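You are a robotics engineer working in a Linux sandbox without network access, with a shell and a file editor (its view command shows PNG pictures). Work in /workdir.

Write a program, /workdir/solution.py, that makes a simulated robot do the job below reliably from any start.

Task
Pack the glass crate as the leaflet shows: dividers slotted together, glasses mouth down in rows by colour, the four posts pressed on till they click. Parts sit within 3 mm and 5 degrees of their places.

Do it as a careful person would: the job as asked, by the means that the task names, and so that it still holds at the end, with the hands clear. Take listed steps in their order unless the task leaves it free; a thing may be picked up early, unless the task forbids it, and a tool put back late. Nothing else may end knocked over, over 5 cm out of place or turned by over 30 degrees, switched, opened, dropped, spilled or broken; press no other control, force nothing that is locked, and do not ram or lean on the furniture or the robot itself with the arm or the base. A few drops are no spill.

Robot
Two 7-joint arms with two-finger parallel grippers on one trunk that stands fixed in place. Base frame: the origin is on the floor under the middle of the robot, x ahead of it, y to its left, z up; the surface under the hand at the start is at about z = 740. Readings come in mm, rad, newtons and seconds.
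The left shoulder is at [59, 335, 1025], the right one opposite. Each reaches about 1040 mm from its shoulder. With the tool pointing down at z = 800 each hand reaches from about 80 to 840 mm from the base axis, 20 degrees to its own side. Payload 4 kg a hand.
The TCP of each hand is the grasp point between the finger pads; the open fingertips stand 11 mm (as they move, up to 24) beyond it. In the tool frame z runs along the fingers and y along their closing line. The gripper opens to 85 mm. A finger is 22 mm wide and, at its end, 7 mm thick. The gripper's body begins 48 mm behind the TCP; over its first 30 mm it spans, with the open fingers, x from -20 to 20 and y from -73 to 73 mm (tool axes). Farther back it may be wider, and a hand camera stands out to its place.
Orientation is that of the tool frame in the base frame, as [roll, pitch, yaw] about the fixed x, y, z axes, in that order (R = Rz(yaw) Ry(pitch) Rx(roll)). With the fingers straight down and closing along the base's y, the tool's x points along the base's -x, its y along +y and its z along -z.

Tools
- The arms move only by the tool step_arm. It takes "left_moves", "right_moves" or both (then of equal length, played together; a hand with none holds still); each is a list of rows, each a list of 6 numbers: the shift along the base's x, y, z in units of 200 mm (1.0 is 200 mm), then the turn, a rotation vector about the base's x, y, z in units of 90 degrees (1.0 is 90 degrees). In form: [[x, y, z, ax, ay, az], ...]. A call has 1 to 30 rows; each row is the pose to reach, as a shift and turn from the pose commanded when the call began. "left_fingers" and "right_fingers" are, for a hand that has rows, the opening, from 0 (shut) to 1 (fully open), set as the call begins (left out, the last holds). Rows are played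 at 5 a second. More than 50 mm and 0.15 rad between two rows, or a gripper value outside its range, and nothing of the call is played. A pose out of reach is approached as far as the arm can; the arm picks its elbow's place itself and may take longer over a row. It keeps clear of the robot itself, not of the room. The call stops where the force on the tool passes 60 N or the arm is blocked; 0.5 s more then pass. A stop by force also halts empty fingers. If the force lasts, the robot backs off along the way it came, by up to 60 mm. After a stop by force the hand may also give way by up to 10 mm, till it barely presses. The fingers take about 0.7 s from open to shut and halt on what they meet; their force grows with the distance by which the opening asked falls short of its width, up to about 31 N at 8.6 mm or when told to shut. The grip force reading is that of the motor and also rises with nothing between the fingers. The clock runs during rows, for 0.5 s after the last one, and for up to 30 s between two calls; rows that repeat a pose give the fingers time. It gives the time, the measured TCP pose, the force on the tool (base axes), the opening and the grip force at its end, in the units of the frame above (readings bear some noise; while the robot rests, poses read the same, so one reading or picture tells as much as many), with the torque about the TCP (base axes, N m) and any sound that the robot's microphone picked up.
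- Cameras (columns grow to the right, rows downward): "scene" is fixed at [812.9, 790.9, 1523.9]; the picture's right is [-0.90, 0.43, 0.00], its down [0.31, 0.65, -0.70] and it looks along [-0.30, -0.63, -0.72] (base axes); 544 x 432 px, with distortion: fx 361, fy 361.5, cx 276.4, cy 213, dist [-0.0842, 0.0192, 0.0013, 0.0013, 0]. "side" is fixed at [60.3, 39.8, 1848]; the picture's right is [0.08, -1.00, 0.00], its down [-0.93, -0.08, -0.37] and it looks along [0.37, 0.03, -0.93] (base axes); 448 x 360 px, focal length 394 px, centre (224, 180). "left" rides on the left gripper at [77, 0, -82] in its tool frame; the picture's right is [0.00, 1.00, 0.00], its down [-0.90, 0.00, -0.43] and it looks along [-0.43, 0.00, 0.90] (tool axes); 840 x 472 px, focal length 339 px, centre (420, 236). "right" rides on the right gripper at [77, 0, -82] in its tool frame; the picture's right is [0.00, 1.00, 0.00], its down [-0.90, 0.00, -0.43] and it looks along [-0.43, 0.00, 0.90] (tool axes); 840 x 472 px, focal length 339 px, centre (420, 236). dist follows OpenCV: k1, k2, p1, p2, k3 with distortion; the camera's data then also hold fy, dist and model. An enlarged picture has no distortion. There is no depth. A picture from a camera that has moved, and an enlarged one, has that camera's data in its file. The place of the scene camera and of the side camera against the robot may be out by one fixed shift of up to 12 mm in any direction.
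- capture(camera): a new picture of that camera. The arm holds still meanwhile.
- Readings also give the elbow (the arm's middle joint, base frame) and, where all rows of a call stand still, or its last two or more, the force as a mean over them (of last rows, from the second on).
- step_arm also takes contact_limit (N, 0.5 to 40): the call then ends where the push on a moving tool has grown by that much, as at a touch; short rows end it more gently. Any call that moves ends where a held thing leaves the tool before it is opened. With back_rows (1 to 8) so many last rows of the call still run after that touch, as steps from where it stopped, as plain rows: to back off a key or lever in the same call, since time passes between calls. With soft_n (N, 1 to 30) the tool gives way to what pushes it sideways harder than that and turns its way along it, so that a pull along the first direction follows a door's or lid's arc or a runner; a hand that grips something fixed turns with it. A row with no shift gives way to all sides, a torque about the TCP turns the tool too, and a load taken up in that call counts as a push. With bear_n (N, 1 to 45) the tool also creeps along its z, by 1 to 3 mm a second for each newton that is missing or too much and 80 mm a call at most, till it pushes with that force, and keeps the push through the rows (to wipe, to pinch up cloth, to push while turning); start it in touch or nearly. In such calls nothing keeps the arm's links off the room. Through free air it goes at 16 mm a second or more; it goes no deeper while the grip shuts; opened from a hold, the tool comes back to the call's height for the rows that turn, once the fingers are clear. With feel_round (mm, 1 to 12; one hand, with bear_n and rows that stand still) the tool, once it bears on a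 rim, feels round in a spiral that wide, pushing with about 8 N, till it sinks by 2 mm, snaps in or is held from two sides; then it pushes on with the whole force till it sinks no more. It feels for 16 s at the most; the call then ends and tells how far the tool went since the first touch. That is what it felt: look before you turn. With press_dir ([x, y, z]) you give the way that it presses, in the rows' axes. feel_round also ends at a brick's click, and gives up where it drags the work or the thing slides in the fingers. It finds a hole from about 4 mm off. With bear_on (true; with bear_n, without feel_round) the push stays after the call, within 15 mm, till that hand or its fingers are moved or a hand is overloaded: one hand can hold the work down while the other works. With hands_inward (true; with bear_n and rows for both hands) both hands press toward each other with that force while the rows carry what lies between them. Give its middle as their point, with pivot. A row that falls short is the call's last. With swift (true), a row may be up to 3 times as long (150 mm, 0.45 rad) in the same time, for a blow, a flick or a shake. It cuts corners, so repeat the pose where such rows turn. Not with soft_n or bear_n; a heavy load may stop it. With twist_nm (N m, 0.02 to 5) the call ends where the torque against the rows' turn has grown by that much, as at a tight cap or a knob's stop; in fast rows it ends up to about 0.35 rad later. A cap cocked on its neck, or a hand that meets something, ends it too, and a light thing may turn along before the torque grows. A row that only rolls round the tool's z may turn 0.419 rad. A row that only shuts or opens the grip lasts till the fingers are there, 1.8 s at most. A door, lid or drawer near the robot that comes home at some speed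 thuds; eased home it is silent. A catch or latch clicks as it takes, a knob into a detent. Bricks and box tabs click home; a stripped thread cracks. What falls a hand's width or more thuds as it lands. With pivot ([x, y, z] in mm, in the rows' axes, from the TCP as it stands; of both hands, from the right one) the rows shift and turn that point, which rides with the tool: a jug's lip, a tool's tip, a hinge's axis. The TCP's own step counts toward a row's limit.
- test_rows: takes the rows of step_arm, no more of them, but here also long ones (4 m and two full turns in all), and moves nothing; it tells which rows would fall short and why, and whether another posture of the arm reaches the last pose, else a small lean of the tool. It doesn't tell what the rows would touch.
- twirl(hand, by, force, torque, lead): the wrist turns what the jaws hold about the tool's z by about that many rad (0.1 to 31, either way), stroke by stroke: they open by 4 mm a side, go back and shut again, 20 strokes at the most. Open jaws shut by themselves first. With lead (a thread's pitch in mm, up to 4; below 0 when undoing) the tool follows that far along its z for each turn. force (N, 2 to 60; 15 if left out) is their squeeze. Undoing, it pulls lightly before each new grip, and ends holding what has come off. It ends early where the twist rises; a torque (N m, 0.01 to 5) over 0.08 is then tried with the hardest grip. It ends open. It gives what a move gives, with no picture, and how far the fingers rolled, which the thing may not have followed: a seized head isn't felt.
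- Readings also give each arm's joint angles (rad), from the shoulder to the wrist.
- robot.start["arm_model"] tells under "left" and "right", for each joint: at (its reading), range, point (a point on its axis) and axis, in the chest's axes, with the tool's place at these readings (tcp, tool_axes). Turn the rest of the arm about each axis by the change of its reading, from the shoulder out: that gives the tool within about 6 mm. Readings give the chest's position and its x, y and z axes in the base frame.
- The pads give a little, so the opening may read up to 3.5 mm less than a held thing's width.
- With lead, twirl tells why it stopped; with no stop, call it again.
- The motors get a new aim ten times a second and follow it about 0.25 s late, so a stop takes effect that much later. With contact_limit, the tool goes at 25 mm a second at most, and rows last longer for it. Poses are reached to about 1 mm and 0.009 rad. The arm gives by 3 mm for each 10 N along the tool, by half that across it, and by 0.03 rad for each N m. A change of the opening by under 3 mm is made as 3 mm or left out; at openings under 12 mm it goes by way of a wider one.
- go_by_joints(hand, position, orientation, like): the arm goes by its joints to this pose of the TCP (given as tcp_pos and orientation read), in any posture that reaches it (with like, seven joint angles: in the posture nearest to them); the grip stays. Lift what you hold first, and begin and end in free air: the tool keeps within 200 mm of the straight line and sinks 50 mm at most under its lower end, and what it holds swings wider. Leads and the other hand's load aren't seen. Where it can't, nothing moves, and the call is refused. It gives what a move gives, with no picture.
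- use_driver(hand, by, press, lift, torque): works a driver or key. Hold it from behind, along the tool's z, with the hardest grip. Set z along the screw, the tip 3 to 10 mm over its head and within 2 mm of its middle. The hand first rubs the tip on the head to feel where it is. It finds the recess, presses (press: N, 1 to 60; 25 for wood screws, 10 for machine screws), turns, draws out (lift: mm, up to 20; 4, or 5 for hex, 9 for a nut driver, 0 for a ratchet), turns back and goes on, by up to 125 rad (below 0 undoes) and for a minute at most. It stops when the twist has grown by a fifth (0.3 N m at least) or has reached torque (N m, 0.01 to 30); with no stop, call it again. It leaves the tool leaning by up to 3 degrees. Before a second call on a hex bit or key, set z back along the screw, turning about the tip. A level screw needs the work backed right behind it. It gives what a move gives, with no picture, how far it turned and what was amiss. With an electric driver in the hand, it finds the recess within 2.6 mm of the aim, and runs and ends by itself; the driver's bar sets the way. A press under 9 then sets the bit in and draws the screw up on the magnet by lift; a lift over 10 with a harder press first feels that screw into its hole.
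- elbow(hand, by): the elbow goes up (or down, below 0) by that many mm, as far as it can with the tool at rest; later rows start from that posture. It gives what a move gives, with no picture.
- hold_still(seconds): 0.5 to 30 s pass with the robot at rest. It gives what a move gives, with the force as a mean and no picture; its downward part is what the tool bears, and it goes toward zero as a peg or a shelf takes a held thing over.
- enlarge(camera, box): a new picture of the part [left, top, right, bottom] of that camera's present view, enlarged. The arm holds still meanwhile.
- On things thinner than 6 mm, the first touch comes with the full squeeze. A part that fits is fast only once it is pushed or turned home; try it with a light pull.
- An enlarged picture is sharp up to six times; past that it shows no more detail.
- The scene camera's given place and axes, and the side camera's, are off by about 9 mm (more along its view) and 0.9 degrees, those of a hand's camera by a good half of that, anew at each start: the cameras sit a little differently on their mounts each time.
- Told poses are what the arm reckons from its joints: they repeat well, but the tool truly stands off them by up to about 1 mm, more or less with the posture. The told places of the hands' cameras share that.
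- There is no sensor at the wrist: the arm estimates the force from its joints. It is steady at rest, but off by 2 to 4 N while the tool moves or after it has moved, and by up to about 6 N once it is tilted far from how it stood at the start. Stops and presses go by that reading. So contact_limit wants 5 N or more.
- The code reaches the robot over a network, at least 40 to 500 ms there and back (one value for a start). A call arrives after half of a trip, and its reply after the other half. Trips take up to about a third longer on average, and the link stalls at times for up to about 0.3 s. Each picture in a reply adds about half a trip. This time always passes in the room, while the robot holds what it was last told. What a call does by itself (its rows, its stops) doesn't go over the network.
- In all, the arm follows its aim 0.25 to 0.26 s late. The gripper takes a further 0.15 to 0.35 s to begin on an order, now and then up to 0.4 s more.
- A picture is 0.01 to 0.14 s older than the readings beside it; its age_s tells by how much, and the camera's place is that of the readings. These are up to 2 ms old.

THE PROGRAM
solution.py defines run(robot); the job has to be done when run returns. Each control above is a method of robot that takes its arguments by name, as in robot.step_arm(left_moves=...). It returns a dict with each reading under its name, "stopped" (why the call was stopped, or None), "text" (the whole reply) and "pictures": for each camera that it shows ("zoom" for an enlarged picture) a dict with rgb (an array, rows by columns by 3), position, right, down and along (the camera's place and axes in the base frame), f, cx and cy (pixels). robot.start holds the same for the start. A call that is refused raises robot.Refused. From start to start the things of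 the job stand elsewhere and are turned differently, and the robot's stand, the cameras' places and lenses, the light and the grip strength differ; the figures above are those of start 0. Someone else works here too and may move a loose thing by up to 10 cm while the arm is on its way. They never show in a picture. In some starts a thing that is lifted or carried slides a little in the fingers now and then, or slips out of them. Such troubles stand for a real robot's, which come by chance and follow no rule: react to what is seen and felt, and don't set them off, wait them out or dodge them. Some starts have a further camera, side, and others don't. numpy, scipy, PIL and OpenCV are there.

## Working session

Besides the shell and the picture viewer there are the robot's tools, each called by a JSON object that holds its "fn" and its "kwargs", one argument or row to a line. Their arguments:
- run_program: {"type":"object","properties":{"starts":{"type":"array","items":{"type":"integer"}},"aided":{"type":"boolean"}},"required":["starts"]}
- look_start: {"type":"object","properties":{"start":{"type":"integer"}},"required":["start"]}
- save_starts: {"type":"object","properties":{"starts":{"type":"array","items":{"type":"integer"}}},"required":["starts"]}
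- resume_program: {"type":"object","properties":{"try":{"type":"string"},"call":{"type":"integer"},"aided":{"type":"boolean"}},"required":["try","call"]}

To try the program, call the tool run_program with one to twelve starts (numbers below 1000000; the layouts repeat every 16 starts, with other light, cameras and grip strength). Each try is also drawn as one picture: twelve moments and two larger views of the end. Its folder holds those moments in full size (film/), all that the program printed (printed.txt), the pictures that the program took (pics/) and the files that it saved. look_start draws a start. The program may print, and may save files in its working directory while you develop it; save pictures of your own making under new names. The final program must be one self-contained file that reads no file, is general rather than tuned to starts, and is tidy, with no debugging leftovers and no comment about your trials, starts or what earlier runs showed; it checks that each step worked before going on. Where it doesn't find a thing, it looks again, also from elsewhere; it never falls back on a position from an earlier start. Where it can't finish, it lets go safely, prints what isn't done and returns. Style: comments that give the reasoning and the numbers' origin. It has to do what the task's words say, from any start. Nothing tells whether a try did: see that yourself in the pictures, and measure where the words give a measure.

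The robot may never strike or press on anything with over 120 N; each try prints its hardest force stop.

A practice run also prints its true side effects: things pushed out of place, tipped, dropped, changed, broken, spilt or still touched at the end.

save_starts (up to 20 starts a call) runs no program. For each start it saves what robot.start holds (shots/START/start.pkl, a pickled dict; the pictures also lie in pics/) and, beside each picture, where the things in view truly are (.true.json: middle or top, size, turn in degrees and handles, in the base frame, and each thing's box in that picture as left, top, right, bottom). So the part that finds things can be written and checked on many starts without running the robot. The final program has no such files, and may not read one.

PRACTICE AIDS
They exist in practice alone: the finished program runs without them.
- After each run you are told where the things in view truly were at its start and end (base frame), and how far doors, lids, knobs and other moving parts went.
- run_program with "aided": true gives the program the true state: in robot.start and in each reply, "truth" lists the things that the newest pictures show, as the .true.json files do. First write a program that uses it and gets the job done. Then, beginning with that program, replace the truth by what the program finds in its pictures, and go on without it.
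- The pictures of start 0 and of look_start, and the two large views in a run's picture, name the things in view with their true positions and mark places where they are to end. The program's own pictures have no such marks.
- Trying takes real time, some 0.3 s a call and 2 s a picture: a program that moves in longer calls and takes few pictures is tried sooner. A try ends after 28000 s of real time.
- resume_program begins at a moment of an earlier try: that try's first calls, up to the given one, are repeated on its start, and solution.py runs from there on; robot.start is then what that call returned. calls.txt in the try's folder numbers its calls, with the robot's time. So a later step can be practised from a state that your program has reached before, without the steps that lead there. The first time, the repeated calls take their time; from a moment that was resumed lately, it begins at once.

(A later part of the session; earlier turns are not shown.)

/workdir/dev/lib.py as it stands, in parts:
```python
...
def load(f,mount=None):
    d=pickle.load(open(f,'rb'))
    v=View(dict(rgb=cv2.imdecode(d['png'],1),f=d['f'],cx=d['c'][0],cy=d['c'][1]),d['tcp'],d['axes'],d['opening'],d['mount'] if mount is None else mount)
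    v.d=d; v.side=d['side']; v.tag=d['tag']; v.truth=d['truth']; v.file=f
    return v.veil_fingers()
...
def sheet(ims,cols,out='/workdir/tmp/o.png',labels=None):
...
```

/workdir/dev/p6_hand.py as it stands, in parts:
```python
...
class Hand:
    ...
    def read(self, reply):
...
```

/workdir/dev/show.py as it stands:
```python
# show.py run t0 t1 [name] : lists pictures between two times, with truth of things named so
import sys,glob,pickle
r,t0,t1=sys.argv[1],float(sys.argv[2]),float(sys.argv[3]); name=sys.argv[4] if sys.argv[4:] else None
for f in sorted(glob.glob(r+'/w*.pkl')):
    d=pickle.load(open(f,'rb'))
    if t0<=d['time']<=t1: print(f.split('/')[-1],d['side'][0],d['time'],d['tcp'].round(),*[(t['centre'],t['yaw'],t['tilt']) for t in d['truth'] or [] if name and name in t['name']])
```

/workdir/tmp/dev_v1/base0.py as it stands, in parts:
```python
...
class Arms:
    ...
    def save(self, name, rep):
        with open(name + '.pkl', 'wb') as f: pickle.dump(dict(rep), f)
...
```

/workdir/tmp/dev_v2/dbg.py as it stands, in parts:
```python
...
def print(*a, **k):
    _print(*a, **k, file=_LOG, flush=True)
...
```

```bash
cd /workdir && cat > tmp/a.py <<'E'
exec(open('/workdir/dev/lib.py').read())
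ims=[]
for f in sys.argv[1:]:
    v=load(f); ims.append(cv2.resize(v.rgb,None,fx=0.75,fy=0.75,interpolation=cv2.INTER_AREA))
sheet(ims,2,labels=[f[5:] for f in sys.argv[1:]])
E
python3 dev/show.py runs/015_start6 280 600 "white divider" | cut -c1-200; sed -n 53,107p runs/015_start6/log.txt | cut -c1-150
```

```text
w035_survey.pkl l 280.4 [ 496.  340. 1007.] ([437.0, -29.0, 765.0], -3.0, 0) ([406.0, 164.0, 755.0], -80.0, 90)
w036_survey.pkl l 284.4 [476. 494. 992.] ([437.0, -29.0, 765.0], -3.0, 0) ([406.0, 164.0, 755.0], -80.0, 90)
w037_take.pkl l 295.0 [418.  92. 813.] ([437.0, -29.0, 765.0], -3.0, 0) ([406.0, 164.0, 755.0], -80.0, 90)
w038_look_in_hand.pkl l 307.5 [418.  92. 866.] ([437.0, -29.0, 765.0], -3.0, 0) ([405.0, 164.0, 857.0], -80.0, 91)
w039_look_in_hand.pkl l 329.2 [500. 178. 964.] ([437.0, -29.0, 765.0], -3.0, 0) ([429.0, 159.0, 960.0], 0.0, 16)
w040_hand_over.pkl r 332.6 [ 433.  142. 1036.] ([437.0, -29.0, 765.0], -3.0, 0) ([429.0, 159.0, 960.0], 0.0, 16)
w041_look_in_hand.pkl r 361.0 [484. -96. 866.] ([437.0, -29.0, 765.0], -3.0, 0) ([494.0, -96.0, 834.0], 177.0, 0)
w042_look_in_hand.pkl r 376.7 [475. -95. 867.] ([437.0, -29.0, 765.0], -3.0, 0) ([488.0, -96.0, 839.0], 177.0, 14)
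w043_look_in_hand.pkl r 393.4 [475. -95. 866.] ([437.0, -29.0, 765.0], -3.0, 0) ([487.0, -96.0, 839.0], 177.0, 14)
w044_survey.pkl l 430.6 [477. 195. 993.] ([437.0, -29.0, 765.0], -3.0, 0) ([441.0, 169.0, 769.0], -75.0, 2)
w045_survey.pkl l 434.5 [ 496.  340. 1006.] ([437.0, -29.0, 765.0], -3.0, 0) ([441.0, 169.0, 769.0], -75.0, 2)
w046_survey.pkl l 438.4 [476. 495. 992.] ([437.0, -29.0, 765.0], -3.0, 0) ([441.0, 169.0, 769.0], -75.0, 2)
w047_views_round.pkl l 449.9 [458. -84. 929.] ([437.0, -29.0, 765.0], -3.0, 0) ([441.0, 169.0, 769.0], -75.0, 2)
w048_views_round.pkl l 453.8 [422. -90. 929.] ([437.0, -29.0, 765.0], -3.0, 0) ([441.0, 169.0, 769.0], -75.0, 2)
w049_views_round.pkl l 460.3 [467. -47. 929.] ([437.0, -29.0, 765.0], -3.0, 0) ([441.0, 169.0, 769.0], -75.0, 2)
w050_survey.pkl r 473.2 [ 502.  -87. 1013.] ([437.0, -29.0, 765.0], -3.0, 0) ([441.0, 169.0, 769.0], -75.0, 2)
w051_survey.pkl r 477.3 [ 695. -250. 1017.] ([437.0, -29.0, 765.0], -3.0, 0) ([441.0, 169.0, 769.0], -75.0, 2)
w052_survey.pkl r 480.2 [ 483. -280. 1020.] ([437.0, -29.0, 765.0], -3.0, 0) ([441.0, 169.0, 769.0], -75.0, 2)
w053_survey.pkl r 484.3 [ 502. -353. 1013.] ([437.0, -29.0, 765.0], -3.0, 0) ([441.0, 169.0, 769.0], -75.0, 2)
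w054_survey.pkl l 494.7 [477. 195. 992.] ([437.0, -29.0, 765.0], -3.0, 0) ([441.0, 169.0, 769.0], -75.0, 2)
w055_survey.pkl l 498.6 [ 496.  340. 1006.] ([437.0, -29.0, 765.0], -3.0, 0) ([441.0, 169.0, 769.0], -75.0, 2)
w056_survey.pkl l 502.5 [476. 495. 993.] ([437.0, -29.0, 765.0], -3.0, 0) ([441.0, 169.0, 769.0], -75.0, 2)
w057_views_round.pkl l 513.4 [458. -85. 928.] ([437.0, -29.0, 765.0], -3.0, 0) ([441.0, 169.0, 769.0], -75.0, 2)
w058_views_round.pkl l 517.3 [421. -90. 930.] ([437.0, -29.0, 765.0], -3.0, 0) ([441.0, 169.0, 769.0], -75.0, 2)
w059_views_round.pkl l 523.7 [465. -48. 929.] ([437.0, -29.0, 765.0], -3.0, 0) ([441.0, 169.0, 769.0], -75.0, 2)
w060_survey.pkl r 539.0 [ 502.  -88. 1012.] ([437.0, -29.0, 765.0], -3.0, 0) ([441.0, 169.0, 769.0], -75.0, 2)
w061_survey.pkl r 543.0 [ 695. -250. 1018.] ([437.0, -29.0, 765.0], -3.0, 0) ([441.0, 169.0, 769.0], -75.0, 2)
w062_survey.pkl r 545.9 [ 482. -280. 1020.] ([437.0, -29.0, 765.0], -3.0, 0) ([441.0, 169.0, 769.0], -75.0, 2)
w063_survey.pkl r 550.0 [ 502. -353. 1012.] ([437.0, -29.0, 765.0], -3.0, 0) ([441.0, 169.0, 769.0], -75.0, 2)
w064_survey.pkl l 559.6 [476. 195. 993.] ([437.0, -29.0, 765.0], -3.0, 0) ([441.0, 169.0, 769.0], -75.0, 2)
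w065_survey.pkl l 563.5 [ 497.  340. 1006.] ([437.0, -29.0, 765.0], -3.0, 0) ([441.0, 169.0, 769.0], -75.0, 2)
w066_survey.pkl l 567.4 [476. 494. 993.] ([437.0, -29.0, 765.0], -3.0, 0) ([441.0, 169.0, 769.0], -75.0, 2)
w067_take.pkl l 582.2 [268. 494. 835.] ([437.0, -29.0, 765.0], -3.0, 0) ([441.0, 169.0, 769.0], -75.0, 2)
w068_views_round.pkl l 590.2 [296. 435. 929.] ([437.0, -29.0, 765.0], -3.0, 0) ([441.0, 169.0, 769.0], -75.0, 2)
w069_views_round.pkl l 594.4 [299. 407. 930.] ([437.0, -29.0, 765.0], -3.0, 0) ([441.0, 169.0, 769.0], -75.0, 2)
chose white divider [406. 164. 755.] left pass it to the other hand yaw 99 lean 8 w 36+12 cost 3.45 [72. -6. 18.] t 284.4
   refind [-0.43  0.29 -0.98] 0.75
   gripped 36.5 [0.97 0.44 2.7 ] [ 2.  -1.1  4.6]
   held [ 0.91  0.53 -1.25] tilt -2.7 0.87 w 35.9
   meeting 0.93 [500.51 177.06 964.24] [ 0.   -0.97 -0.26] [416.2  153.37 986.56] [-0.01  0.22 -0.98]
   held [15.39 -0.06  1.18] tilt -2.4 0.49 w 35.9
   in air [-8.66  0.06 -3.85] 0.4619978183982151 0.72
   gripped 4.0 [ 0.09 -0.27  0.15] [ 0.9 -0.7  1.6]
   place yaw 176 cost 0.12
   held [ 7.   -0.27 -0.22] tilt 0.1 0.78 w 4.0
   crate [-0.28  0.41  0.31  0.44] 0.79
   aimed [-0.02  0.13 45.34]
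   lowered [-1.22  0.73 22.64] [-0.3  1.3  2.4]
The white divider didn't go in.
   place yaw 177 cost 0.12
   held [ 1.51 -0.21  0.19] tilt 0.2 0.53 w 4.0
   crate [ 0.04 -0.14  0.07  0.7 ] 0.76
   aimed [-0.18 -0.13 44.87]
   lowered [ 0.12  0.17 22.17] [-1.2  0.5  3. ]
The white divider didn't go in.
   place yaw 177 cost 0.12
   held [ 0.   -0.03  0.03] tilt 0.1 0.55 w 4.0
   crate [-0.04  0.03  0.04  0.49] 0.8
   aimed [-0.22 -0.34 45.15]
   lowered [-0.02 -0.14 22.25] [0.2 1.1 2.8]
The white divider didn't go in.
Setback: the white divider wouldn't go in.
   laid [445.81 142.16 766.97] [-0.22  0.04 16.36] [1.  1.5 1.8]
   found black divider [506. 293. 765.] lean 0 x [0.01 1.   0.  ] 0.88
   found black divider [561. 293. 766.] lean 0 x [ 0.01  1.   -0.  ] 0.86
outlook divider [450. 350.] 2 missing ['white']
lines 154
outlook divider [436. -60.] 0 missing ['white']
lines 413
outlook divider [ 570. -230.] 0 missing ['white']
lines 79
Setback: no white divider was found that can be taken.
   found black divider [561. 293. 766.] lean 0 x [ 0.01  1.   -0.  ] 0.82
   found black divider [506. 293. 765.] lean 0 x [0.01 1.   0.  ] 0.79
outlook divider [450. 350.] 2 missing ['white']
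lines 143
outlook divider [436. -60.] 0 missing ['white']
lines 369
outlook divider [ 570. -230.] 0 missing ['white']
lines 54
Setback: no white divider was found that can be taken.
   found black divider [561. 293. 766.] lean 0 x [ 0.01  1.   -0.  ] 0.95
   found black divider [506. 293. 765.] lean 0 x [ 0.01  1.   -0.  ] 0.86
outlook divider [450. 350.] 3 missing ['white']
lines 153
   found white divider [266. 422. 758.] lean 0 x [ 0.02  1.   -0.  ] 0.46
chose white divider [266. 422. 758.] left pass it to the other hand yaw 89 lean 0 w 4+20 cost 10.10 [72.  0. 21.] t 567.4
   refind [ 7.41 -0.65 -0.01] 0.48
Setback: the white divider isn't where it was.
Giving up on white divider a step failed 6 times over
```

```bash
cd /workdir && python3 tmp/a.py runs/015_start6/w039* runs/015_start6/w040* runs/015_start6/w041* runs/015_start6/w042* runs/015_start4/w048* runs/015_start6/w044*
```

```text
(no output)
```

View /workdir/tmp/o.png

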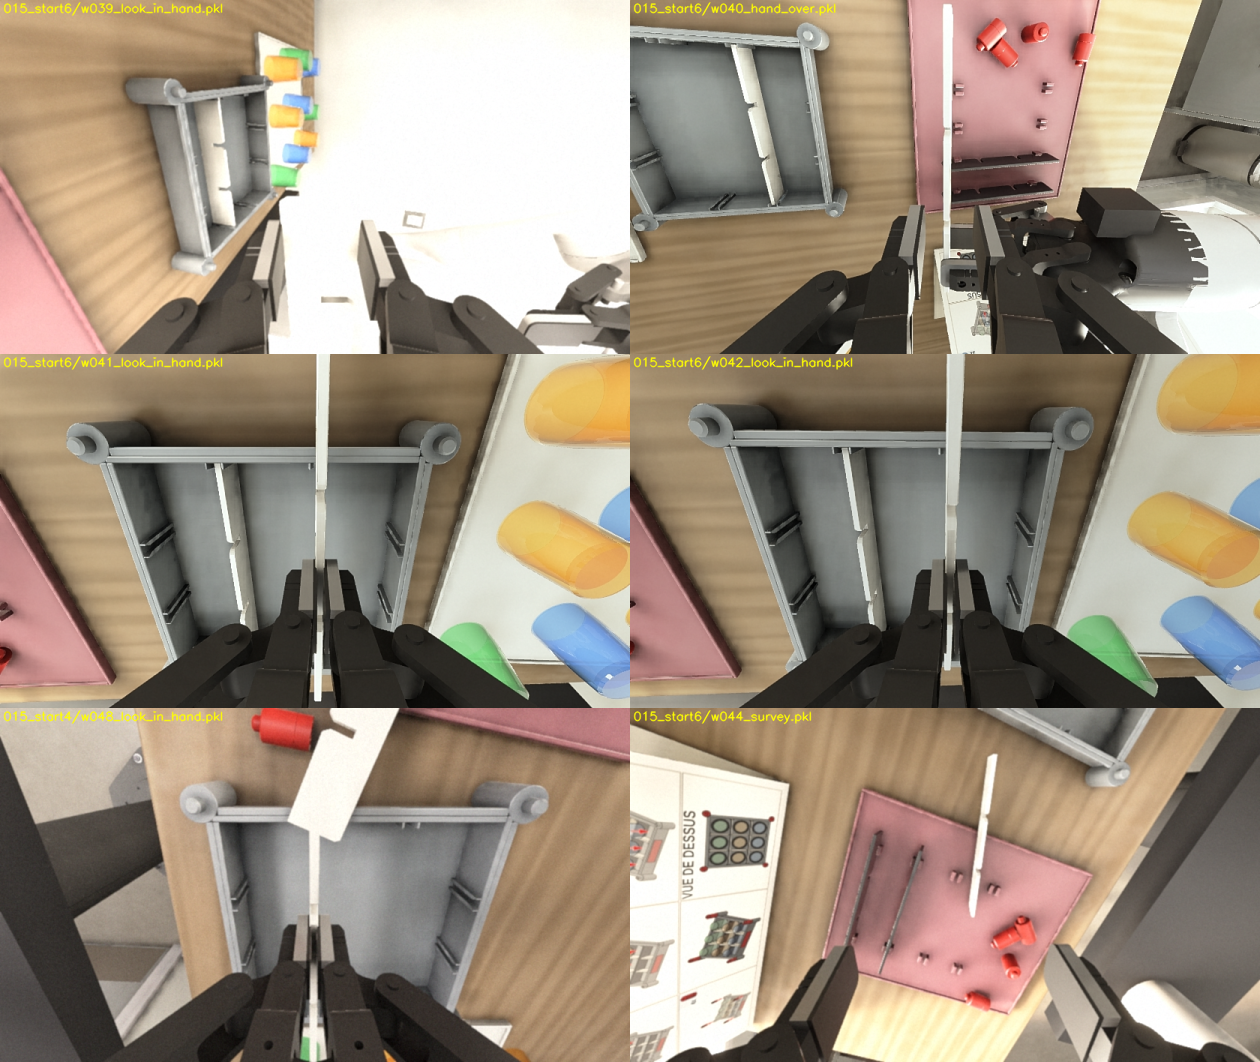

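```bash
cd /workdir && grep -n "blocked" runs/015_start*/log.txt | grep -v Setback | cut -c1-200; sed -n 246,256p runs/015_start4/log.txt | cut -c1-200; awk '$1>1094 && $1<1125' runs/015_start4/joints.txt | cut -c1-150; echo; awk '$1>622 && $1<650' runs/015_start10/joints.txt | cut -c1-150; echo;  awk '$1>858 && $1<892' runs/015_start11/joints.txt | cut -c1-150
```

```text
runs/015_start10/log.txt:144:      [right 653] the right forearm leant on something, up to 58 N / hardest press of base, trunk or arm so far: 58 N / stops so far: 1 / stopped in row 5 (right hand): th
runs/015_start11/log.txt:172:      [right 911] the right forearm leant on something, up to 60 N / hardest press of base, trunk or arm so far: 60 N / stops so far: 1 / stopped in row 6 (right hand): th
runs/015_start11/log.txt:174:      [right 912] the right forearm leant on something, up to 34 N / hardest press of base, trunk or arm so far: 60 N / stops so far: 2 / stopped in row 3 (right hand): th
runs/015_start11/log.txt:176:      [right 914] the right forearm leant on something, up to 29 N / hardest press of base, trunk or arm so far: 60 N / stops so far: 3 / stopped in row 3 (right hand): th
runs/015_start4/log.txt:251:      [right 1105] the right upper arm leant on something, up to 23 N / stops so far: 1 / stopped in row 13 (right hand): the arm was blocked (upper arm on something outsid
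runs/015_start4/log.txt:253:      [right 1110] the right upper arm leant on something, up to 75 N / hardest press of base, trunk or arm so far: 71 N / stops so far: 2 / stopped in row 4 (right hand): 
chose green glass [ 358. -458.  763.] right pass it to the other hand yaw 133 lean 8 w 52+16 cost 3.35 [10  0 22] t 1074.6
   refind [ 0.91  0.64 -0.08] 0.53
   gripped 52.1 [0.01 0.27 0.  ] [-1.  -0.3  2.5]
   held [-0.57  0.37 -0.34] tilt -1.0 0.55 w 52.1
   meeting 2.94 [ 429.63 -151.55  955.8 ] [ 0.    0.87 -0.5 ] [ 430.04 -121.96  986.05] [-0.   -0.51 -0.86]
      [right 1105] the right upper arm leant on something, up to 23 N / stops so far: 1 / stopped in row 13 (right hand): the arm was blocked (upper arm on something outside); the commanded pose is no
      [left 1108] the right upper arm leant on something, up to 18 N / stops so far: 1
      [right 1110] the right upper arm leant on something, up to 75 N / hardest press of base, trunk or arm so far: 71 N / stops so far: 2 / stopped in row 4 (right hand): the arm was blocked (upper a
Setback: the right arm didn't get there (stopped in row 4 (right hand): the arm was blocked (upper arm on something outside); the commanded pose is now the measured one).
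      [left 1114] the right upper arm leant on something, up to 38 N / hardest press of base, trunk or arm so far: 71 N / stops so far: 2
      [right 1118] the right upper arm leant on something, up to 30 N / hardest press of base, trunk or arm so far: 71 N / stops so far: 2
1094.2 right [ 352.9 -449.6  939.4] yaw 133 [-0.53  0.26 -0.11  1.95 -0.03  1.07 -0.38] [ 148.8 -388.9 1432.1] [-1.6  0.1 -1.2] 52.1
1096.7 right [ 480.2 -349.9  950.1] yaw 180 [-0.31  0.39 -0.35  1.73  0.15  1.05 -0.1 ] [ 209. -384. 1415.] [-1.2 -0.9  0.2] 52.1
1098.6 left [ 460.   419.7 1098.3] yaw 180 [-0.44  0.24 -0.28  1.42  0.07  1.48  0.16] [ 147.7  376.9 1434.1] [-1.7  1.6 -2.5] 46.7
1102.2 left [ 429.7  -55.1 1096.9] yaw 90 [ 0.01  0.41 -0.8   1.45 -0.13  1.04  0.9 ] [ 224.   335.1 1412. ] [ 1.  -1.2  1. ] 64.8
1105.4 right [ 445.3 -267.5  954.7] yaw 243 [-0.97  0.64 -0.92  1.87 -0.27  0.97  1.39] [ 193.2 -537.  1366.1] [-1.8  0.8  0.2] 52.1
1108.5 left [ 429.7    6.  1199.8] yaw 90 [-0.13  0.31 -0.82  1.23 -0.21  1.37  0.95] [ 182.9  354.1 1427. ] [-1.1  0.2  0.6] 64.8
1109.8 right [ 443.8 -276.2  956.7] yaw 245 [-0.97  0.64 -0.92  1.84 -0.25  1.01  1.41] [ 191.9 -538.2 1366.1] [-1.4  0.2 -0.3] 52.1
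1114.3 left [460.3 419.9 950.6] yaw 180 [-0.4   0.35 -0.23  1.76  0.09  1.03  0.13] [ 190.   390.  1419.9] [-0.7 -2.  -1.4] 64.8
1118.5 right [ 353.3 -454.1  899.1] yaw 133 [-0.57  0.33 -0.16  2.02  0.    0.93 -0.41] [ 169.1 -407.  1424. ] [-0.8 -0.2 -0.8] 52.1
1120.7 right [ 352.6 -450.7  825. ] yaw 133 [-0.55  0.48 -0.14  2.11  0.02  0.69 -0.42] [ 224.1 -436.1 1397.9] [-2.1  0.7  0.8] 52.1
1122.2 right [ 352.8 -450.2  824.8] yaw 133 [-0.56  0.48 -0.14  2.11  0.01  0.69 -0.4 ] [ 222.  -438.1 1397.9] [-1.3  0.2 -1.1] 52.1
1124.5 right [ 353.  -449.5  786.6] yaw 133 [-0.56  0.58 -0.15  2.14  0.04  0.56 -0.42] [ 250.8 -457.1 1377.1] [-1.   0.   1.3] 52.1

622.4 right [ 480.1 -350.   949.8] yaw 180 [-0.09  0.37 -0.06  1.73  0.03  1.05  0.03] [ 209.8 -349.1 1417.1] [ 1.2  0.4 -0.4] 53.2
624.2 left [ 460.4  420.  1114.6] yaw 180 [-0.6   0.27 -0.52  1.36  0.13  1.55  0.1 ] [ 147.   397.1 1430.9] [-1.   2.1 -0.9] 16.1
627.8 left [ 429.9  -67.5 1114.3] yaw 90 [ 0.23  0.57 -0.95  1.12  0.32  1.42  0.54] [ 277.9  287.9 1383.1] [-0.8  0.8  0.3] 64.5
632.0 right [ 430.7 -206.1  944.2] yaw 90 [-0.53  0.8  -0.13  1.99 -1.03  1.4  -0.36] [ 317.8 -487.9 1318. ] [ 1.4  0.8 -0.3] 53.2
634.0 right [ 429.6 -125.3  943.3] yaw 90 [-0.4   0.79 -0.2   2.08 -1.21  1.25 -0.32] [ 331.9 -450.  1322. ] [-0.4  0.8 -2.2] 53.2
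635.1 right [ 429.9 -125.8  944.4] yaw 90 [-0.4   0.79 -0.2   2.08 -1.2   1.26 -0.33] [ 331.9 -450.  1322. ] [ 2.1  0.1 -2.9] 53.2
637.3 left [ 429.4  -88.7 1037.4] yaw 90 [ 0.2   0.63 -0.95  1.31  0.35  1.18  0.5 ] [ 301.   288.  1366.8] [-2.7  1.8  0.7] 64.5
638.9 left [ 432.   -90.8 1038.4] yaw 89 [ 0.26  0.65 -0.92  1.24  0.38  1.26  0.49] [ 304.9  271.9 1361.9] [-0.7  1.   0.4] 64.5
640.1 left [ 431.4  -90.4 1038.4] yaw 89 [ 0.26  0.65 -0.93  1.25  0.37  1.24  0.49] [ 303.   275.1 1363.8] [-1.4 -0.4  0.1] 64.5
643.3 left [ 429.6 -103.2  989.9] yaw 89 [ 0.28  0.69 -0.89  1.33  0.41  1.12  0.46] [ 317.   263.1 1351. ] [-1.8  0.3 -0.3] 64.5
645.4 left [ 430.1 -102.9  990.1] yaw 89 [ 0.28  0.69 -0.89  1.33  0.41  1.12  0.46] [ 317.   263.1 1351. ] [-1.2  0.1 -0.4] 46.9
646.9 right [ 430.  -125.9  944.4] yaw 90 [-0.4   0.79 -0.2   2.08 -1.2   1.26 -0.33] [ 331.9 -450.  1322. ] [ 1.7  1.  -1.5] 69.3
648.7 right [ 430.7 -184.1  959.4] yaw 90 [-0.5   0.76 -0.15  2.02 -1.07  1.38 -0.39] [ 311.1 -473.1 1331.2] [ 1.2  4.2 -1. ] 69.3

858.3 left [460.8 419.8 949.5] yaw 180 [-0.27  0.35 -0.06  1.77  0.02  1.03  0.21] [ 195.  373. 1421.] [ 0.8 -0.8  0.5] 54.1
861.3 right [ 712.9 -222.4  899.9] yaw 120 [ 0.52  0.92  0.39  1.02  0.13  1.14 -1.38] [ 354.1 -168.1 1277.9] [-0.6  1.1 -0.1] 67.2
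863.4 right [ 711.6 -223.2  824.7] yaw 120 [ 0.53  1.    0.39  1.1   0.12  0.98 -1.44] [ 369.  -154.1 1249. ] [0.  1.3 0. ] 66.7
865.4 right [ 712.6 -222.8  824.6] yaw 120 [ 0.53  1.    0.39  1.1   0.12  0.99 -1.44] [ 369.9 -154.  1248. ] [-0.1  0.9 -0.6] 66.7
868.2 right [ 712.3 -223.3  775.2] yaw 120 [ 0.54  1.07  0.39  1.12  0.11  0.9  -1.47] [ 381.9 -146.1 1222.9] [-1.6  0.2 -0.1] 66.7
870.2 right [ 712.  -222.8  775.1] yaw 120 [ 0.53  1.07  0.39  1.12  0.11  0.9  -1.46] [ 383.  -148.  1223.2] [-0.8 -0.2  0.6] 52.0
871.8 right [ 711.8 -223.1  795.2] yaw 120 [ 0.53  1.04  0.39  1.12  0.11  0.93 -1.45] [ 378.  -151.  1234.9] [-0.2 -0.2 -2. ] 52.0
873.7 right [ 712.1 -222.8  900. ] yaw 120 [ 0.52  0.92  0.4   1.01  0.12  1.15 -1.38] [ 353.8 -167.2 1278. ] [ 0.1  0.4 -0.6] 52.0
876.6 right [ 712.1 -222.9  939.8] yaw 120 [ 0.52  0.89  0.4   0.95  0.12  1.24 -1.35] [ 347.1 -172.9 1289. ] [-0.2  1.  -1.1] 52.0
879.5 right [ 480.  -349.9  950.7] yaw 180 [-0.05  0.36  0.01  1.74 -0.01  1.04  0.06] [ 208.1 -343.1 1419. ] [ 1.6  1.9 -0.9] 52.0
881.5 left [ 459.8  419.7 1112.9] yaw 180 [-0.27  0.23 -0.05  1.38  0.01  1.53  0.21] [ 151.   360.  1434.9] [ 2.  -0.2  0.3] 54.1
885.4 left [ 431.6  -58.8 1112.6] yaw 90 [ 0.34  0.44 -0.55  1.2   0.01  1.33  0.75] [ 226.8  277.  1407.1] [-1.7 -0.9 -0.8] 65.1
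889.8 right [ 430.  -193.8  945.6] yaw 91 [-0.46  0.79 -0.06  2.01 -1.08  1.42 -0.33] [ 324.8 -466.  1322. ] [-1.2 -0.4 -2.2] 52.0
```

```bash
cd /workdir && cat dev/room.py | head -30; ls shots | head -30 | tr '\n' ' '; python3 - <<'E'
from PIL import Image
import glob
ims=[Image.open(glob.glob(f'/workdir/shots/{s}/pics/*scene.png')[0]).convert('RGB').resize((408,324)) for s in (4,10,11,0,5,7)]
W=Image.new('RGB',(408*3,324*2))
for k,i in enumerate(ims): W.paste(i,(408*(k%3),324*(k//3)))
W.save('/workdir/tmp/o.png')
E
cat runs/01[0-5]_*/joints.txt | python3 -c "
import sys,re,numpy as np
E={'left':[],'right':[]}
for l in sys.stdin:
    g=re.findall(r'\[([^\]]*)\]',l)
    if len(g)>=3: E[l.split()[1]].append([float(x) for x in g[2].split()])
for k,v in E.items(): v=np.array(v); print(k,len(v),np.percentile(v[:,1],[0,0.1,1,5,50,95,99,99.9,100]))
"
```

```text
import sys; sys.path.insert(0,'/workdir/dev')
from vis0 import *
out=[]
for s in range(16):
    d=pickle.load(open(f'/workdir/shots/{s}/start.pkl','rb')); c=d['pictures']['side']
    M=np.array([c['right'],c['down'],c['along']])
    y,x=np.meshgrid(np.arange(900,-900,-5.),np.arange(1250,0,-5.)); P=np.stack([x,y,0*x+740],-1)
    q=(P-c['position'])@M.T; uv=np.stack([c['cx']+c['f']*q[...,0]/q[...,2],c['cy']+c['f']*q[...,1]/q[...,2]],-1)
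    im=sample(c['rgb'],uv).copy()
    for k in (-600,-500,600): cv2.line(im,(int((900-k)/5),0),(int((900-k)/5),250),(255,0,0),1)
    for k in (200,1000): cv2.line(im,(0,int((1250-k)/5)),(360,int((1250-k)/5)),(255,0,0),1)
    cv2.putText(im,str(s),(3,15),0,0.5,(255,0,0)); out.append(im)
cv2.imwrite('/workdir/tmp/a.png',np.vstack([np.hstack(out[i:i+4]) for i in range(0,16,4)])[...,::-1])
0 1 10 11 12 13 14 15 2 3 4 5 6 7 8 9 left 6225 [-3.600000e+01 -3.168480e+01 -1.760000e-01  1.070200e+02  3.300000e+02
  5.158800e+02  6.075200e+02  6.566432e+02  6.671000e+02]
right 4825 [-574.     -518.0176 -460.     -392.08   -266.2    -110.9     -73.024
  -44.9064  -34.2   ]
```

View /workdir/tmp/o.png

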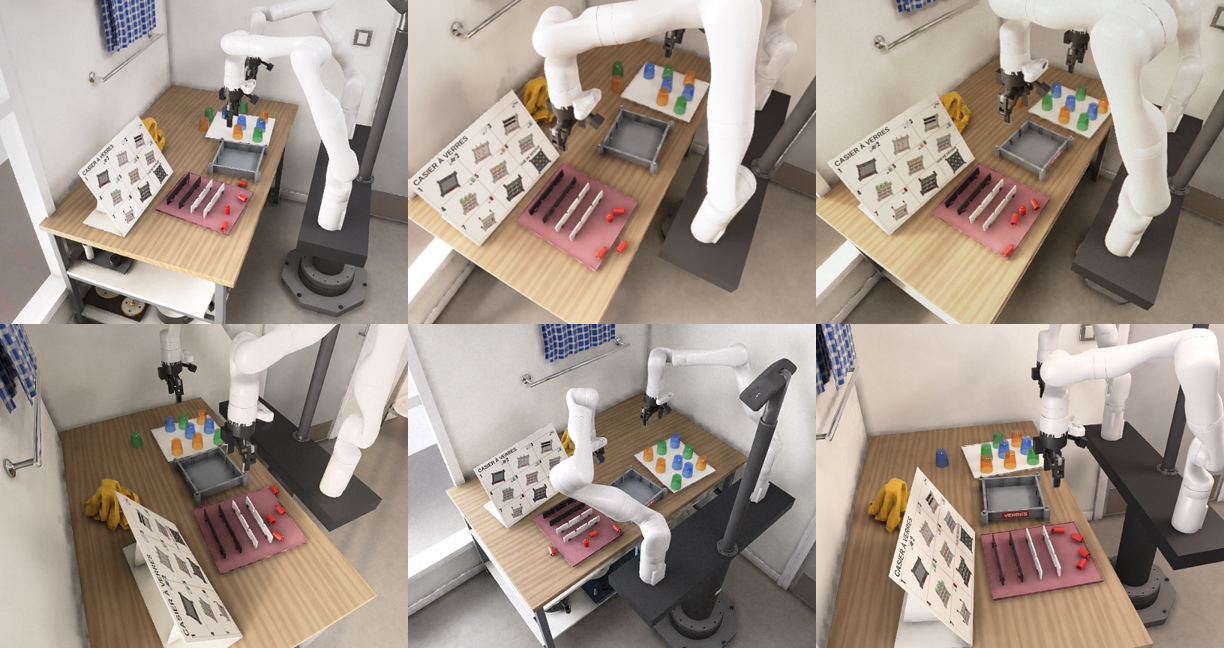

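```bash
cd /workdir && python3 dev/room.py; ls -la tmp/a.png; grep -l "leant" runs/*/log.txt; for r in runs/01[0-5]_*; do python3 - $r <<'E'
import sys,re,numpy as np
r=sys.argv[1]; m=[]
for l in open(r+'/joints.txt'):
    g=re.findall(r'\[([^\]]*)\]',l)
    if len(g)>=3 and l.split()[1]=='right': m.append((float(g[2].split()[1]),l.split()[0],g[0]))
if m and min(m)[0]<-470: print(r[5:],min(m))
E
done
```

```text
-rw-r--r-- 1 agent agent 2387084 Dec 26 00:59 tmp/a.png
runs/015_start10/log.txt
runs/015_start11/log.txt
runs/015_start4/log.txt
011_start21 (-484.0, '430.5', ' 342.2 -273.4  861.7')
012_start37 (-488.0, '402.4', ' 340.7 -272.9  861.5')
012_start38 (-490.8, '0.0', ' 459.7 -289.7 1068.9')
012_start41 (-472.9, '0.0', ' 477.5 -259.4  997.4')
014_start0 (-497.2, '715.9', ' 430.1  127.1 1090.5')
015_start10 (-487.9, '632.0', ' 430.7 -206.1  944.2')
015_start11 (-475.0, '910.8', ' 421.2 -216.7  966.6')
015_start4 (-538.2, '1109.8', ' 443.8 -276.2  956.7')
015_start8 (-574.0, '584.3', '430.7  46.  949.9')
015_start9 (-518.1, '783.5', '429.6  87.  966.1')
```

View /workdir/tmp/a.png

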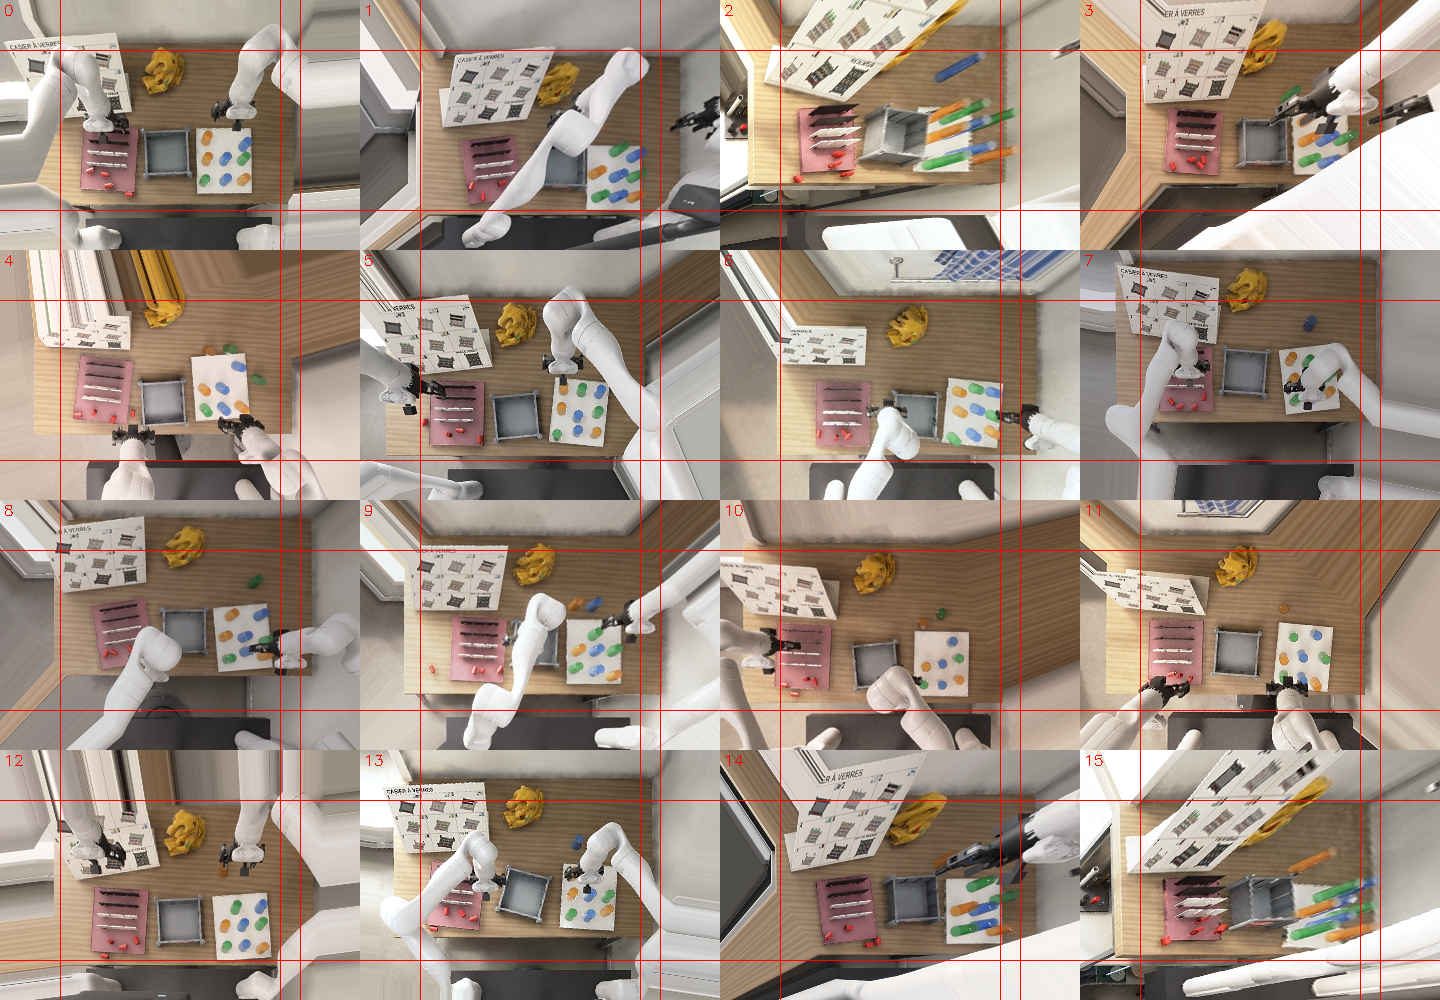

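```bash
cd /workdir && sed -n 150,190p runs/015_start7/log.txt | cut -c1-150; python3 dev/show.py runs/015_start7 770 1000 "green" | cut -c1-220 | sed -n '1~2p'; sed -n 81,160p runs/015_start9/log.txt | cut -c1-150
```

```text
DROP green glass [ 619.7 -126.5  898.8]
Setback: the green glass slipped out of the fingers.
   found green glass [ 662. -227.  781.] lean 0 z [ 0. -0.  1.] 0.72
   found blue glass [ 586. -241.  781.] lean 0 z [0. 0. 1.] 0.72
   found orange glass [ 678. -142.  781.] lean 0 z [0. 0. 1.] 0.71
   found blue glass [ 486. -251.  781.] lean 0 z [ 0. -0.  1.] 0.69
   found orange glass [ 573. -154.  781.] lean 0 z [ 0. -0.  1.] 0.65
   found green glass [ 477. -163.  781.] lean 0 z [0. 0. 1.] 0.59
   found blue glass [ 849. -239.  773.] lean 0 z [-0.  0.  1.] 0.76
   found orange glass [ 512. -325.  781.] lean 0 z [ 0. -0.  1.] 0.66
outlook glass [ 570. -230.] 8 missing ['green']
outlook glass [612.  85.] 2 missing ['green']
   found green glass [583. -56. 774.] lean 179 z [-0.01 -0.01 -1.  ] 0.73
chose green glass [ 662. -227.  781.] right pack it yaw -165 lean 20 w 46+18 cost 1.35 [ 0.  0. 42.] t 776.2
   refind [ 1.19 -0.02  0.15] 0.92
   gripped 47.2 [-0.1   0.38  0.25] [1.  0.5 1.6]
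   place yaw 235 cost 0.81
   held [-0.1   0.38 -0.44] tilt -0.6 0.81 w 47.2
   crate [ 0.76 -0.06 -0.26  0.36] 0.93
   aimed [ 0.21 -0.07 45.17]
   lowered [0.11 0.53 0.77] [-0.1  0.9  6.1]
   crate [-0.1   0.1  -0.06  0.32] 0.92
   check [-0.33 -0.35  0.5 ] 0.3 deg 0.89
chose green glass [ 477. -163.  781.] right pack it yaw -165 lean 10 w 46+18 cost 0.65 [ 0.  0. 42.] t 812.2
   refind [ 0.38 -1.33  0.05] 0.86
   gripped 46.5 [-0.65  0.27  0.3 ] [0.5 2.  0.4]
      [right 831] right hand out of reach, approached as far as the arm can: row 2 (row 2: joint 6 at its end (1 is at the shoulder); short by 4.0 mm 
DROP green glass [ 581.8 -149.2  900.3]
Setback: the green glass slipped out of the fingers.
   found orange glass [ 679. -142.  781.] lean 0 z [0. 0. 1.] 0.75
   found blue glass [ 586. -241.  781.] lean 0 z [ 0. -0.  1.] 0.75
   found orange glass [ 573. -155.  781.] lean 0 z [ 0. -0.  1.] 0.69
   found blue glass [ 486. -251.  781.] lean 0 z [ 0. -0.  1.] 0.67
   found blue glass [ 849. -239.  773.] lean 0 z [-0.  0.  1.] 0.74
   found orange glass [ 512. -325.  781.] lean 0 z [ 0. -0.  1.] 0.64
outlook glass [ 570. -230.] 6 missing ['green']
outlook glass [613.  85.] 2 missing ['green']
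outlook glass [450. 350.] 0 missing ['green']
Setback: no green glass was found that can be taken.
   found blue glass [ 849. -239.  773.] lean 0 z [-0.  0.  1.] 0.75
   found blue glass [ 586. -242.  781.] lean 0 z [-0. -0.  1.] 0.7
w086_views_round.pkl r 772.1 [643.  29. 917.] ([477.0, -165.0, 781.0], -84.0, 0) ([583.0, -57.0, 773.0], 100.0, 180) ([663.0, -228.0, 781.0], -135.0, 0)
w088_take.pkl r 783.0 [ 655. -229.  860.] ([477.0, -165.0, 781.0], -84.0, 0) ([583.0, -57.0, 773.0], 100.0, 180) ([663.0, -228.0, 781.0], -135.0, 0)
w090_check.pkl r 812.2 [666.  10. 900.] ([477.0, -165.0, 781.0], -84.0, 0) ([583.0, -57.0, 773.0], 100.0, 180) ([671.0, 16.0, 780.0], -95.0, 0)
w092_views_round.pkl r 833.9 [ 613. -137.  929.] ([628.0, -130.0, 781.0], -63.0, 180) ([583.0, -57.0, 773.0], 100.0, 180) ([671.0, 16.0, 780.0], -95.0, 0)
w094_views_round.pkl r 844.2 [ 583. -116.  929.] ([628.0, -130.0, 781.0], -63.0, 180) ([583.0, -57.0, 773.0], 100.0, 180) ([671.0, 16.0, 780.0], -95.0, 0)
w096_survey.pkl r 851.2 [ 696. -250. 1018.] ([628.0, -130.0, 781.0], -63.0, 180) ([583.0, -57.0, 773.0], 100.0, 180) ([671.0, 16.0, 780.0], -95.0, 0)
w098_survey.pkl r 858.0 [ 502. -353. 1012.] ([628.0, -130.0, 781.0], -63.0, 180) ([583.0, -57.0, 773.0], 100.0, 180) ([671.0, 16.0, 780.0], -95.0, 0)
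w100_views_round.pkl r 868.0 [662.  35. 907.] ([628.0, -130.0, 781.0], -63.0, 180) ([583.0, -57.0, 773.0], 100.0, 180) ([671.0, 16.0, 780.0], -95.0, 0)
w102_survey.pkl l 880.6 [476. 196. 992.] ([628.0, -130.0, 781.0], -63.0, 180) ([583.0, -57.0, 773.0], 100.0, 180) ([671.0, 16.0, 780.0], -95.0, 0)
w104_survey.pkl l 888.3 [476. 495. 993.] ([628.0, -130.0, 781.0], -63.0, 180) ([583.0, -57.0, 773.0], 100.0, 180) ([671.0, 16.0, 780.0], -95.0, 0)
w106_survey.pkl r 902.8 [ 696. -250. 1017.] ([628.0, -130.0, 781.0], -63.0, 180) ([583.0, -57.0, 773.0], 100.0, 180) ([671.0, 16.0, 780.0], -95.0, 0)
w108_survey.pkl r 909.6 [ 502. -352. 1013.] ([628.0, -130.0, 781.0], -63.0, 180) ([583.0, -57.0, 773.0], 100.0, 180) ([671.0, 16.0, 780.0], -95.0, 0)
w110_views_round.pkl r 919.8 [663.  36. 907.] ([628.0, -130.0, 781.0], -63.0, 180) ([583.0, -57.0, 773.0], 100.0, 180) ([671.0, 16.0, 780.0], -95.0, 0)
w112_survey.pkl l 932.2 [477. 195. 993.] ([628.0, -130.0, 781.0], -63.0, 180) ([583.0, -57.0, 773.0], 100.0, 180) ([671.0, 16.0, 780.0], -95.0, 0)
w114_survey.pkl l 939.8 [476. 495. 992.] ([628.0, -130.0, 781.0], -63.0, 180) ([583.0, -57.0, 773.0], 100.0, 180) ([671.0, 16.0, 780.0], -95.0, 0)
w116_survey.pkl r 954.0 [ 696. -250. 1018.] ([628.0, -130.0, 781.0], -63.0, 180) ([583.0, -57.0, 773.0], 100.0, 180) ([671.0, 16.0, 780.0], -95.0, 0)
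w118_survey.pkl r 960.8 [ 502. -352. 1013.] ([628.0, -130.0, 781.0], -63.0, 180) ([583.0, -57.0, 773.0], 100.0, 180) ([671.0, 16.0, 780.0], -95.0, 0)
w120_views_round.pkl r 970.8 [662.  35. 907.] ([628.0, -130.0, 781.0], -63.0, 180) ([583.0, -57.0, 773.0], 100.0, 180) ([671.0, 16.0, 780.0], -95.0, 0)
w122_survey.pkl l 983.3 [476. 195. 992.] ([628.0, -130.0, 781.0], -63.0, 180) ([583.0, -57.0, 773.0], 100.0, 180) ([671.0, 16.0, 780.0], -95.0, 0)
w124_survey.pkl l 991.0 [475. 495. 993.] ([628.0, -130.0, 781.0], -63.0, 180) ([583.0, -57.0, 773.0], 100.0, 180) ([671.0, 16.0, 780.0], -95.0, 0)
DROP green glass [ 498.5 -310.1  899.7]
Setback: the green glass slipped out of the fingers.
unwinding right [0.33, 0.274, 0.298, 2.388, 0.267, -0.124, -0.353]
   found orange glass [ 490. -187.  781.] lean 0 z [ 0. -0.  1.] 0.78
   found green glass [ 569. -267.  781.] lean 0 z [-0. -0.  1.] 0.78
   found blue glass [ 391. -275.  781.] lean 0 z [0. 0. 1.] 0.78
   found orange glass [ 366. -360.  781.] lean 0 z [0. 0. 1.] 0.73
   found green glass [ 402. -173.  781.] lean 0 z [0. 0. 1.] 0.81
   found blue glass [ 718. -266.  773.] lean 0 z [-0. -0.  1.] 0.7
   found orange glass [ 720. -174.  773.] lean 0 z [-0.  0.  1.] 0.67
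   found green glass [ 490. -274.  781.] lean 0 z [ 0. -0.  1.] 0.61
outlook glass [ 570. -230.] 8 missing ['blue']
outlook glass [522.  25.] 2 missing ['blue']
outlook glass [450. 350.] 0 missing ['blue']
chose green glass [ 490. -274.  781.] right pack it yaw -165 lean 10 w 46+18 cost 0.60 [ 0.  0. 42.] t 425.3
   refind [ 0.11 -0.1  -0.06] 0.75
   gripped 45.6 [-0.77 -0.44 -0.05] [-1.   0.9 -2. ]
   place yaw 223 cost 0.29
   held [-0.01 -0.14 -0.32] tilt -0.4 0.81 w 45.6
   crate [0.25 0.8  0.49 0.95] 0.93
   aimed [-0.9   0.01 44.44]
   lowered [-0.2   0.51  0.44] [-0.6  0.3  2.9]
   crate [-0.24  0.12  0.02 -0.41] 0.9
   check [-0.34 -0.18  0.89] 0.0 deg 0.76
chose green glass [ 402. -173.  781.] right pack it yaw -150 lean 0 w 46+18 cost 0.49 [ 0.  0. 42.] t 476.7
   refind [1.36 0.74 0.47] 0.83
   gripped 46.7 [-0.39 -0.74  0.11] [-0.7  1.9 -1.2]
DROP green glass [442.5 -58.  899.7]
Setback: the green glass slipped out of the fingers.
   found orange glass [ 491. -186.  781.] lean 0 z [0. 0. 1.] 0.68
   found green glass [ 584. -135.  761.] lean 62 z [-0.35 -0.81  0.46] 0.56
   found orange glass [ 720. -173.  773.] lean 0 z [-0.  0.  1.] 0.72
   found blue glass [ 718. -266.  773.] lean 0 z [-0. -0.  1.] 0.7
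   found orange glass [ 366. -360.  781.] lean 0 z [ 0. -0.  1.] 0.68
   found blue glass [ 391. -275.  781.] lean 0 z [ 0. -0.  1.] 0.67
   found green glass [ 569. -267.  781.] lean 0 z [-0. -0.  1.] 0.64
outlook glass [ 570. -230.] 6 missing ['blue']
outlook glass [522.  26.] 2 missing ['blue']
outlook glass [450. 350.] 0 missing ['blue']
chose green glass [ 569. -267.  781.] right pack it yaw -165 lean 0 w 46+18 cost 0.47 [ 0.  0. 42.] t 542.8
   refind [-0.16 -0.18 -0.  ] 0.69
   gripped 45.6 [ 0.27 -0.38 -0.29] [-0.7  1.5 -1.8]
   place yaw 148 cost 0.35
   held [-0.3  -0.04 -0.09] tilt -0.6 0.75 w 45.6
   crate [-0.01 -0.01  0.03 -0.31] 0.91
   aimed [ 0.22  0.18 44.4 ]
   lowered [0.92 0.18 0.4 ] [-0.4  1.4  2.7]
   crate [ 0.06  0.31 -0.04 -0.14] 0.9
   check [-0.04  0.25  0.2 ] 0.5 deg 0.73
chose green glass [ 584. -135.  761.] right pass it to the other hand yaw -113 lean 8 w 52+16 cost 3.42 [10  0 22] t 594.6
   refind [-14.22  -6.83  -0.02] 0.36
   gripped 51.5 [1.39 0.44 3.76] [ 0.4 -0.4  2.1]
   held [ 0.84 -0.02  1.4 ] tilt 0.8 0.26 w 51.5
   meeting 4.12 [ 430.   -206.99  962.76] [ 0.    0.71 -0.71] [ 429.83 -175.25  983.27] [ 0.01 -0.71 -0.71]
   held [12.86  0.14 11.77] tilt 0.2 0.37 w 51.5
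   in air [10.06  0.04  2.33] 7.286658612020247 0.59
   gripped 53.1 [ 0.61 -0.01  0.39] [0.7 3.5 1.8]
Setback: the fingers didn't close on the green glass.
   laid [ 575.52 -143.8   761.48] [-0.11  0.14  3.96] [0.2 1.8 2. ]
   found blue glass [ 718. -267.  773.] lean 0 z [-0. -0.  1.] 0.72
   found orange glass [ 721. -174.  773.] lean 0 z [-0.  0.  1.] 0.71
   found orange glass [ 366. -360.  781.] lean 0 z [ 0. -0.  1.] 0.7
   found blue glass [ 390. -275.  781.] lean 0 z [ 0. -0.  1.] 0.69
outlook glass [ 570. -230.] 5 missing ['blue', 'green', 'orange']
   found green glass [ 580. -123.  771.] lean 112 z [ 0.25  0.9  -0.37] 0.76
   found orange glass [ 488. -186.  780.] lean 0 z [0. 0. 1.] 0.67
outlook glass [522.  26.] 2 missing ['blue']
outlook glass [450. 350.] 0 missing ['blue']
chose green glass [ 580. -123.  771.] right pass it to the other hand yaw -106 lean 2 w 52+16 cost 3.33 [10  0 22] t 714.9
   refind [ 0.45 -1.64 -0.13] 0.66
   gripped 52.5 [-0.1   0.21  0.12] [-1.7  2.7  0.4]
   held [0.4  0.03 2.43] tilt -2.8 0.62 w 52.5
   meeting 0.77 [429.97 225.49 951.  ] [ 0.    0.97 -0.26] [429.82 264.47 983.98] [ 0.01 -0.61 -0.79]
   held [-1.56  0.26  1.15] tilt 2.5 0.53 w 52.0
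   in air [ 0.47  4.67 -1.12] 1.7161539462940547 0.81
   gripped 46.1 [-0.13  0.03 -0.04] [0.  2.6 1.2]
   place yaw 133 cost 0.98
   held [0.48 0.12 3.83] tilt 0.3 0.81 w 44.8
   crate [ 0.66 -1.1  -0.66  0.44] 0.84
   aimed [-0.26 -0.03 45.01]
```

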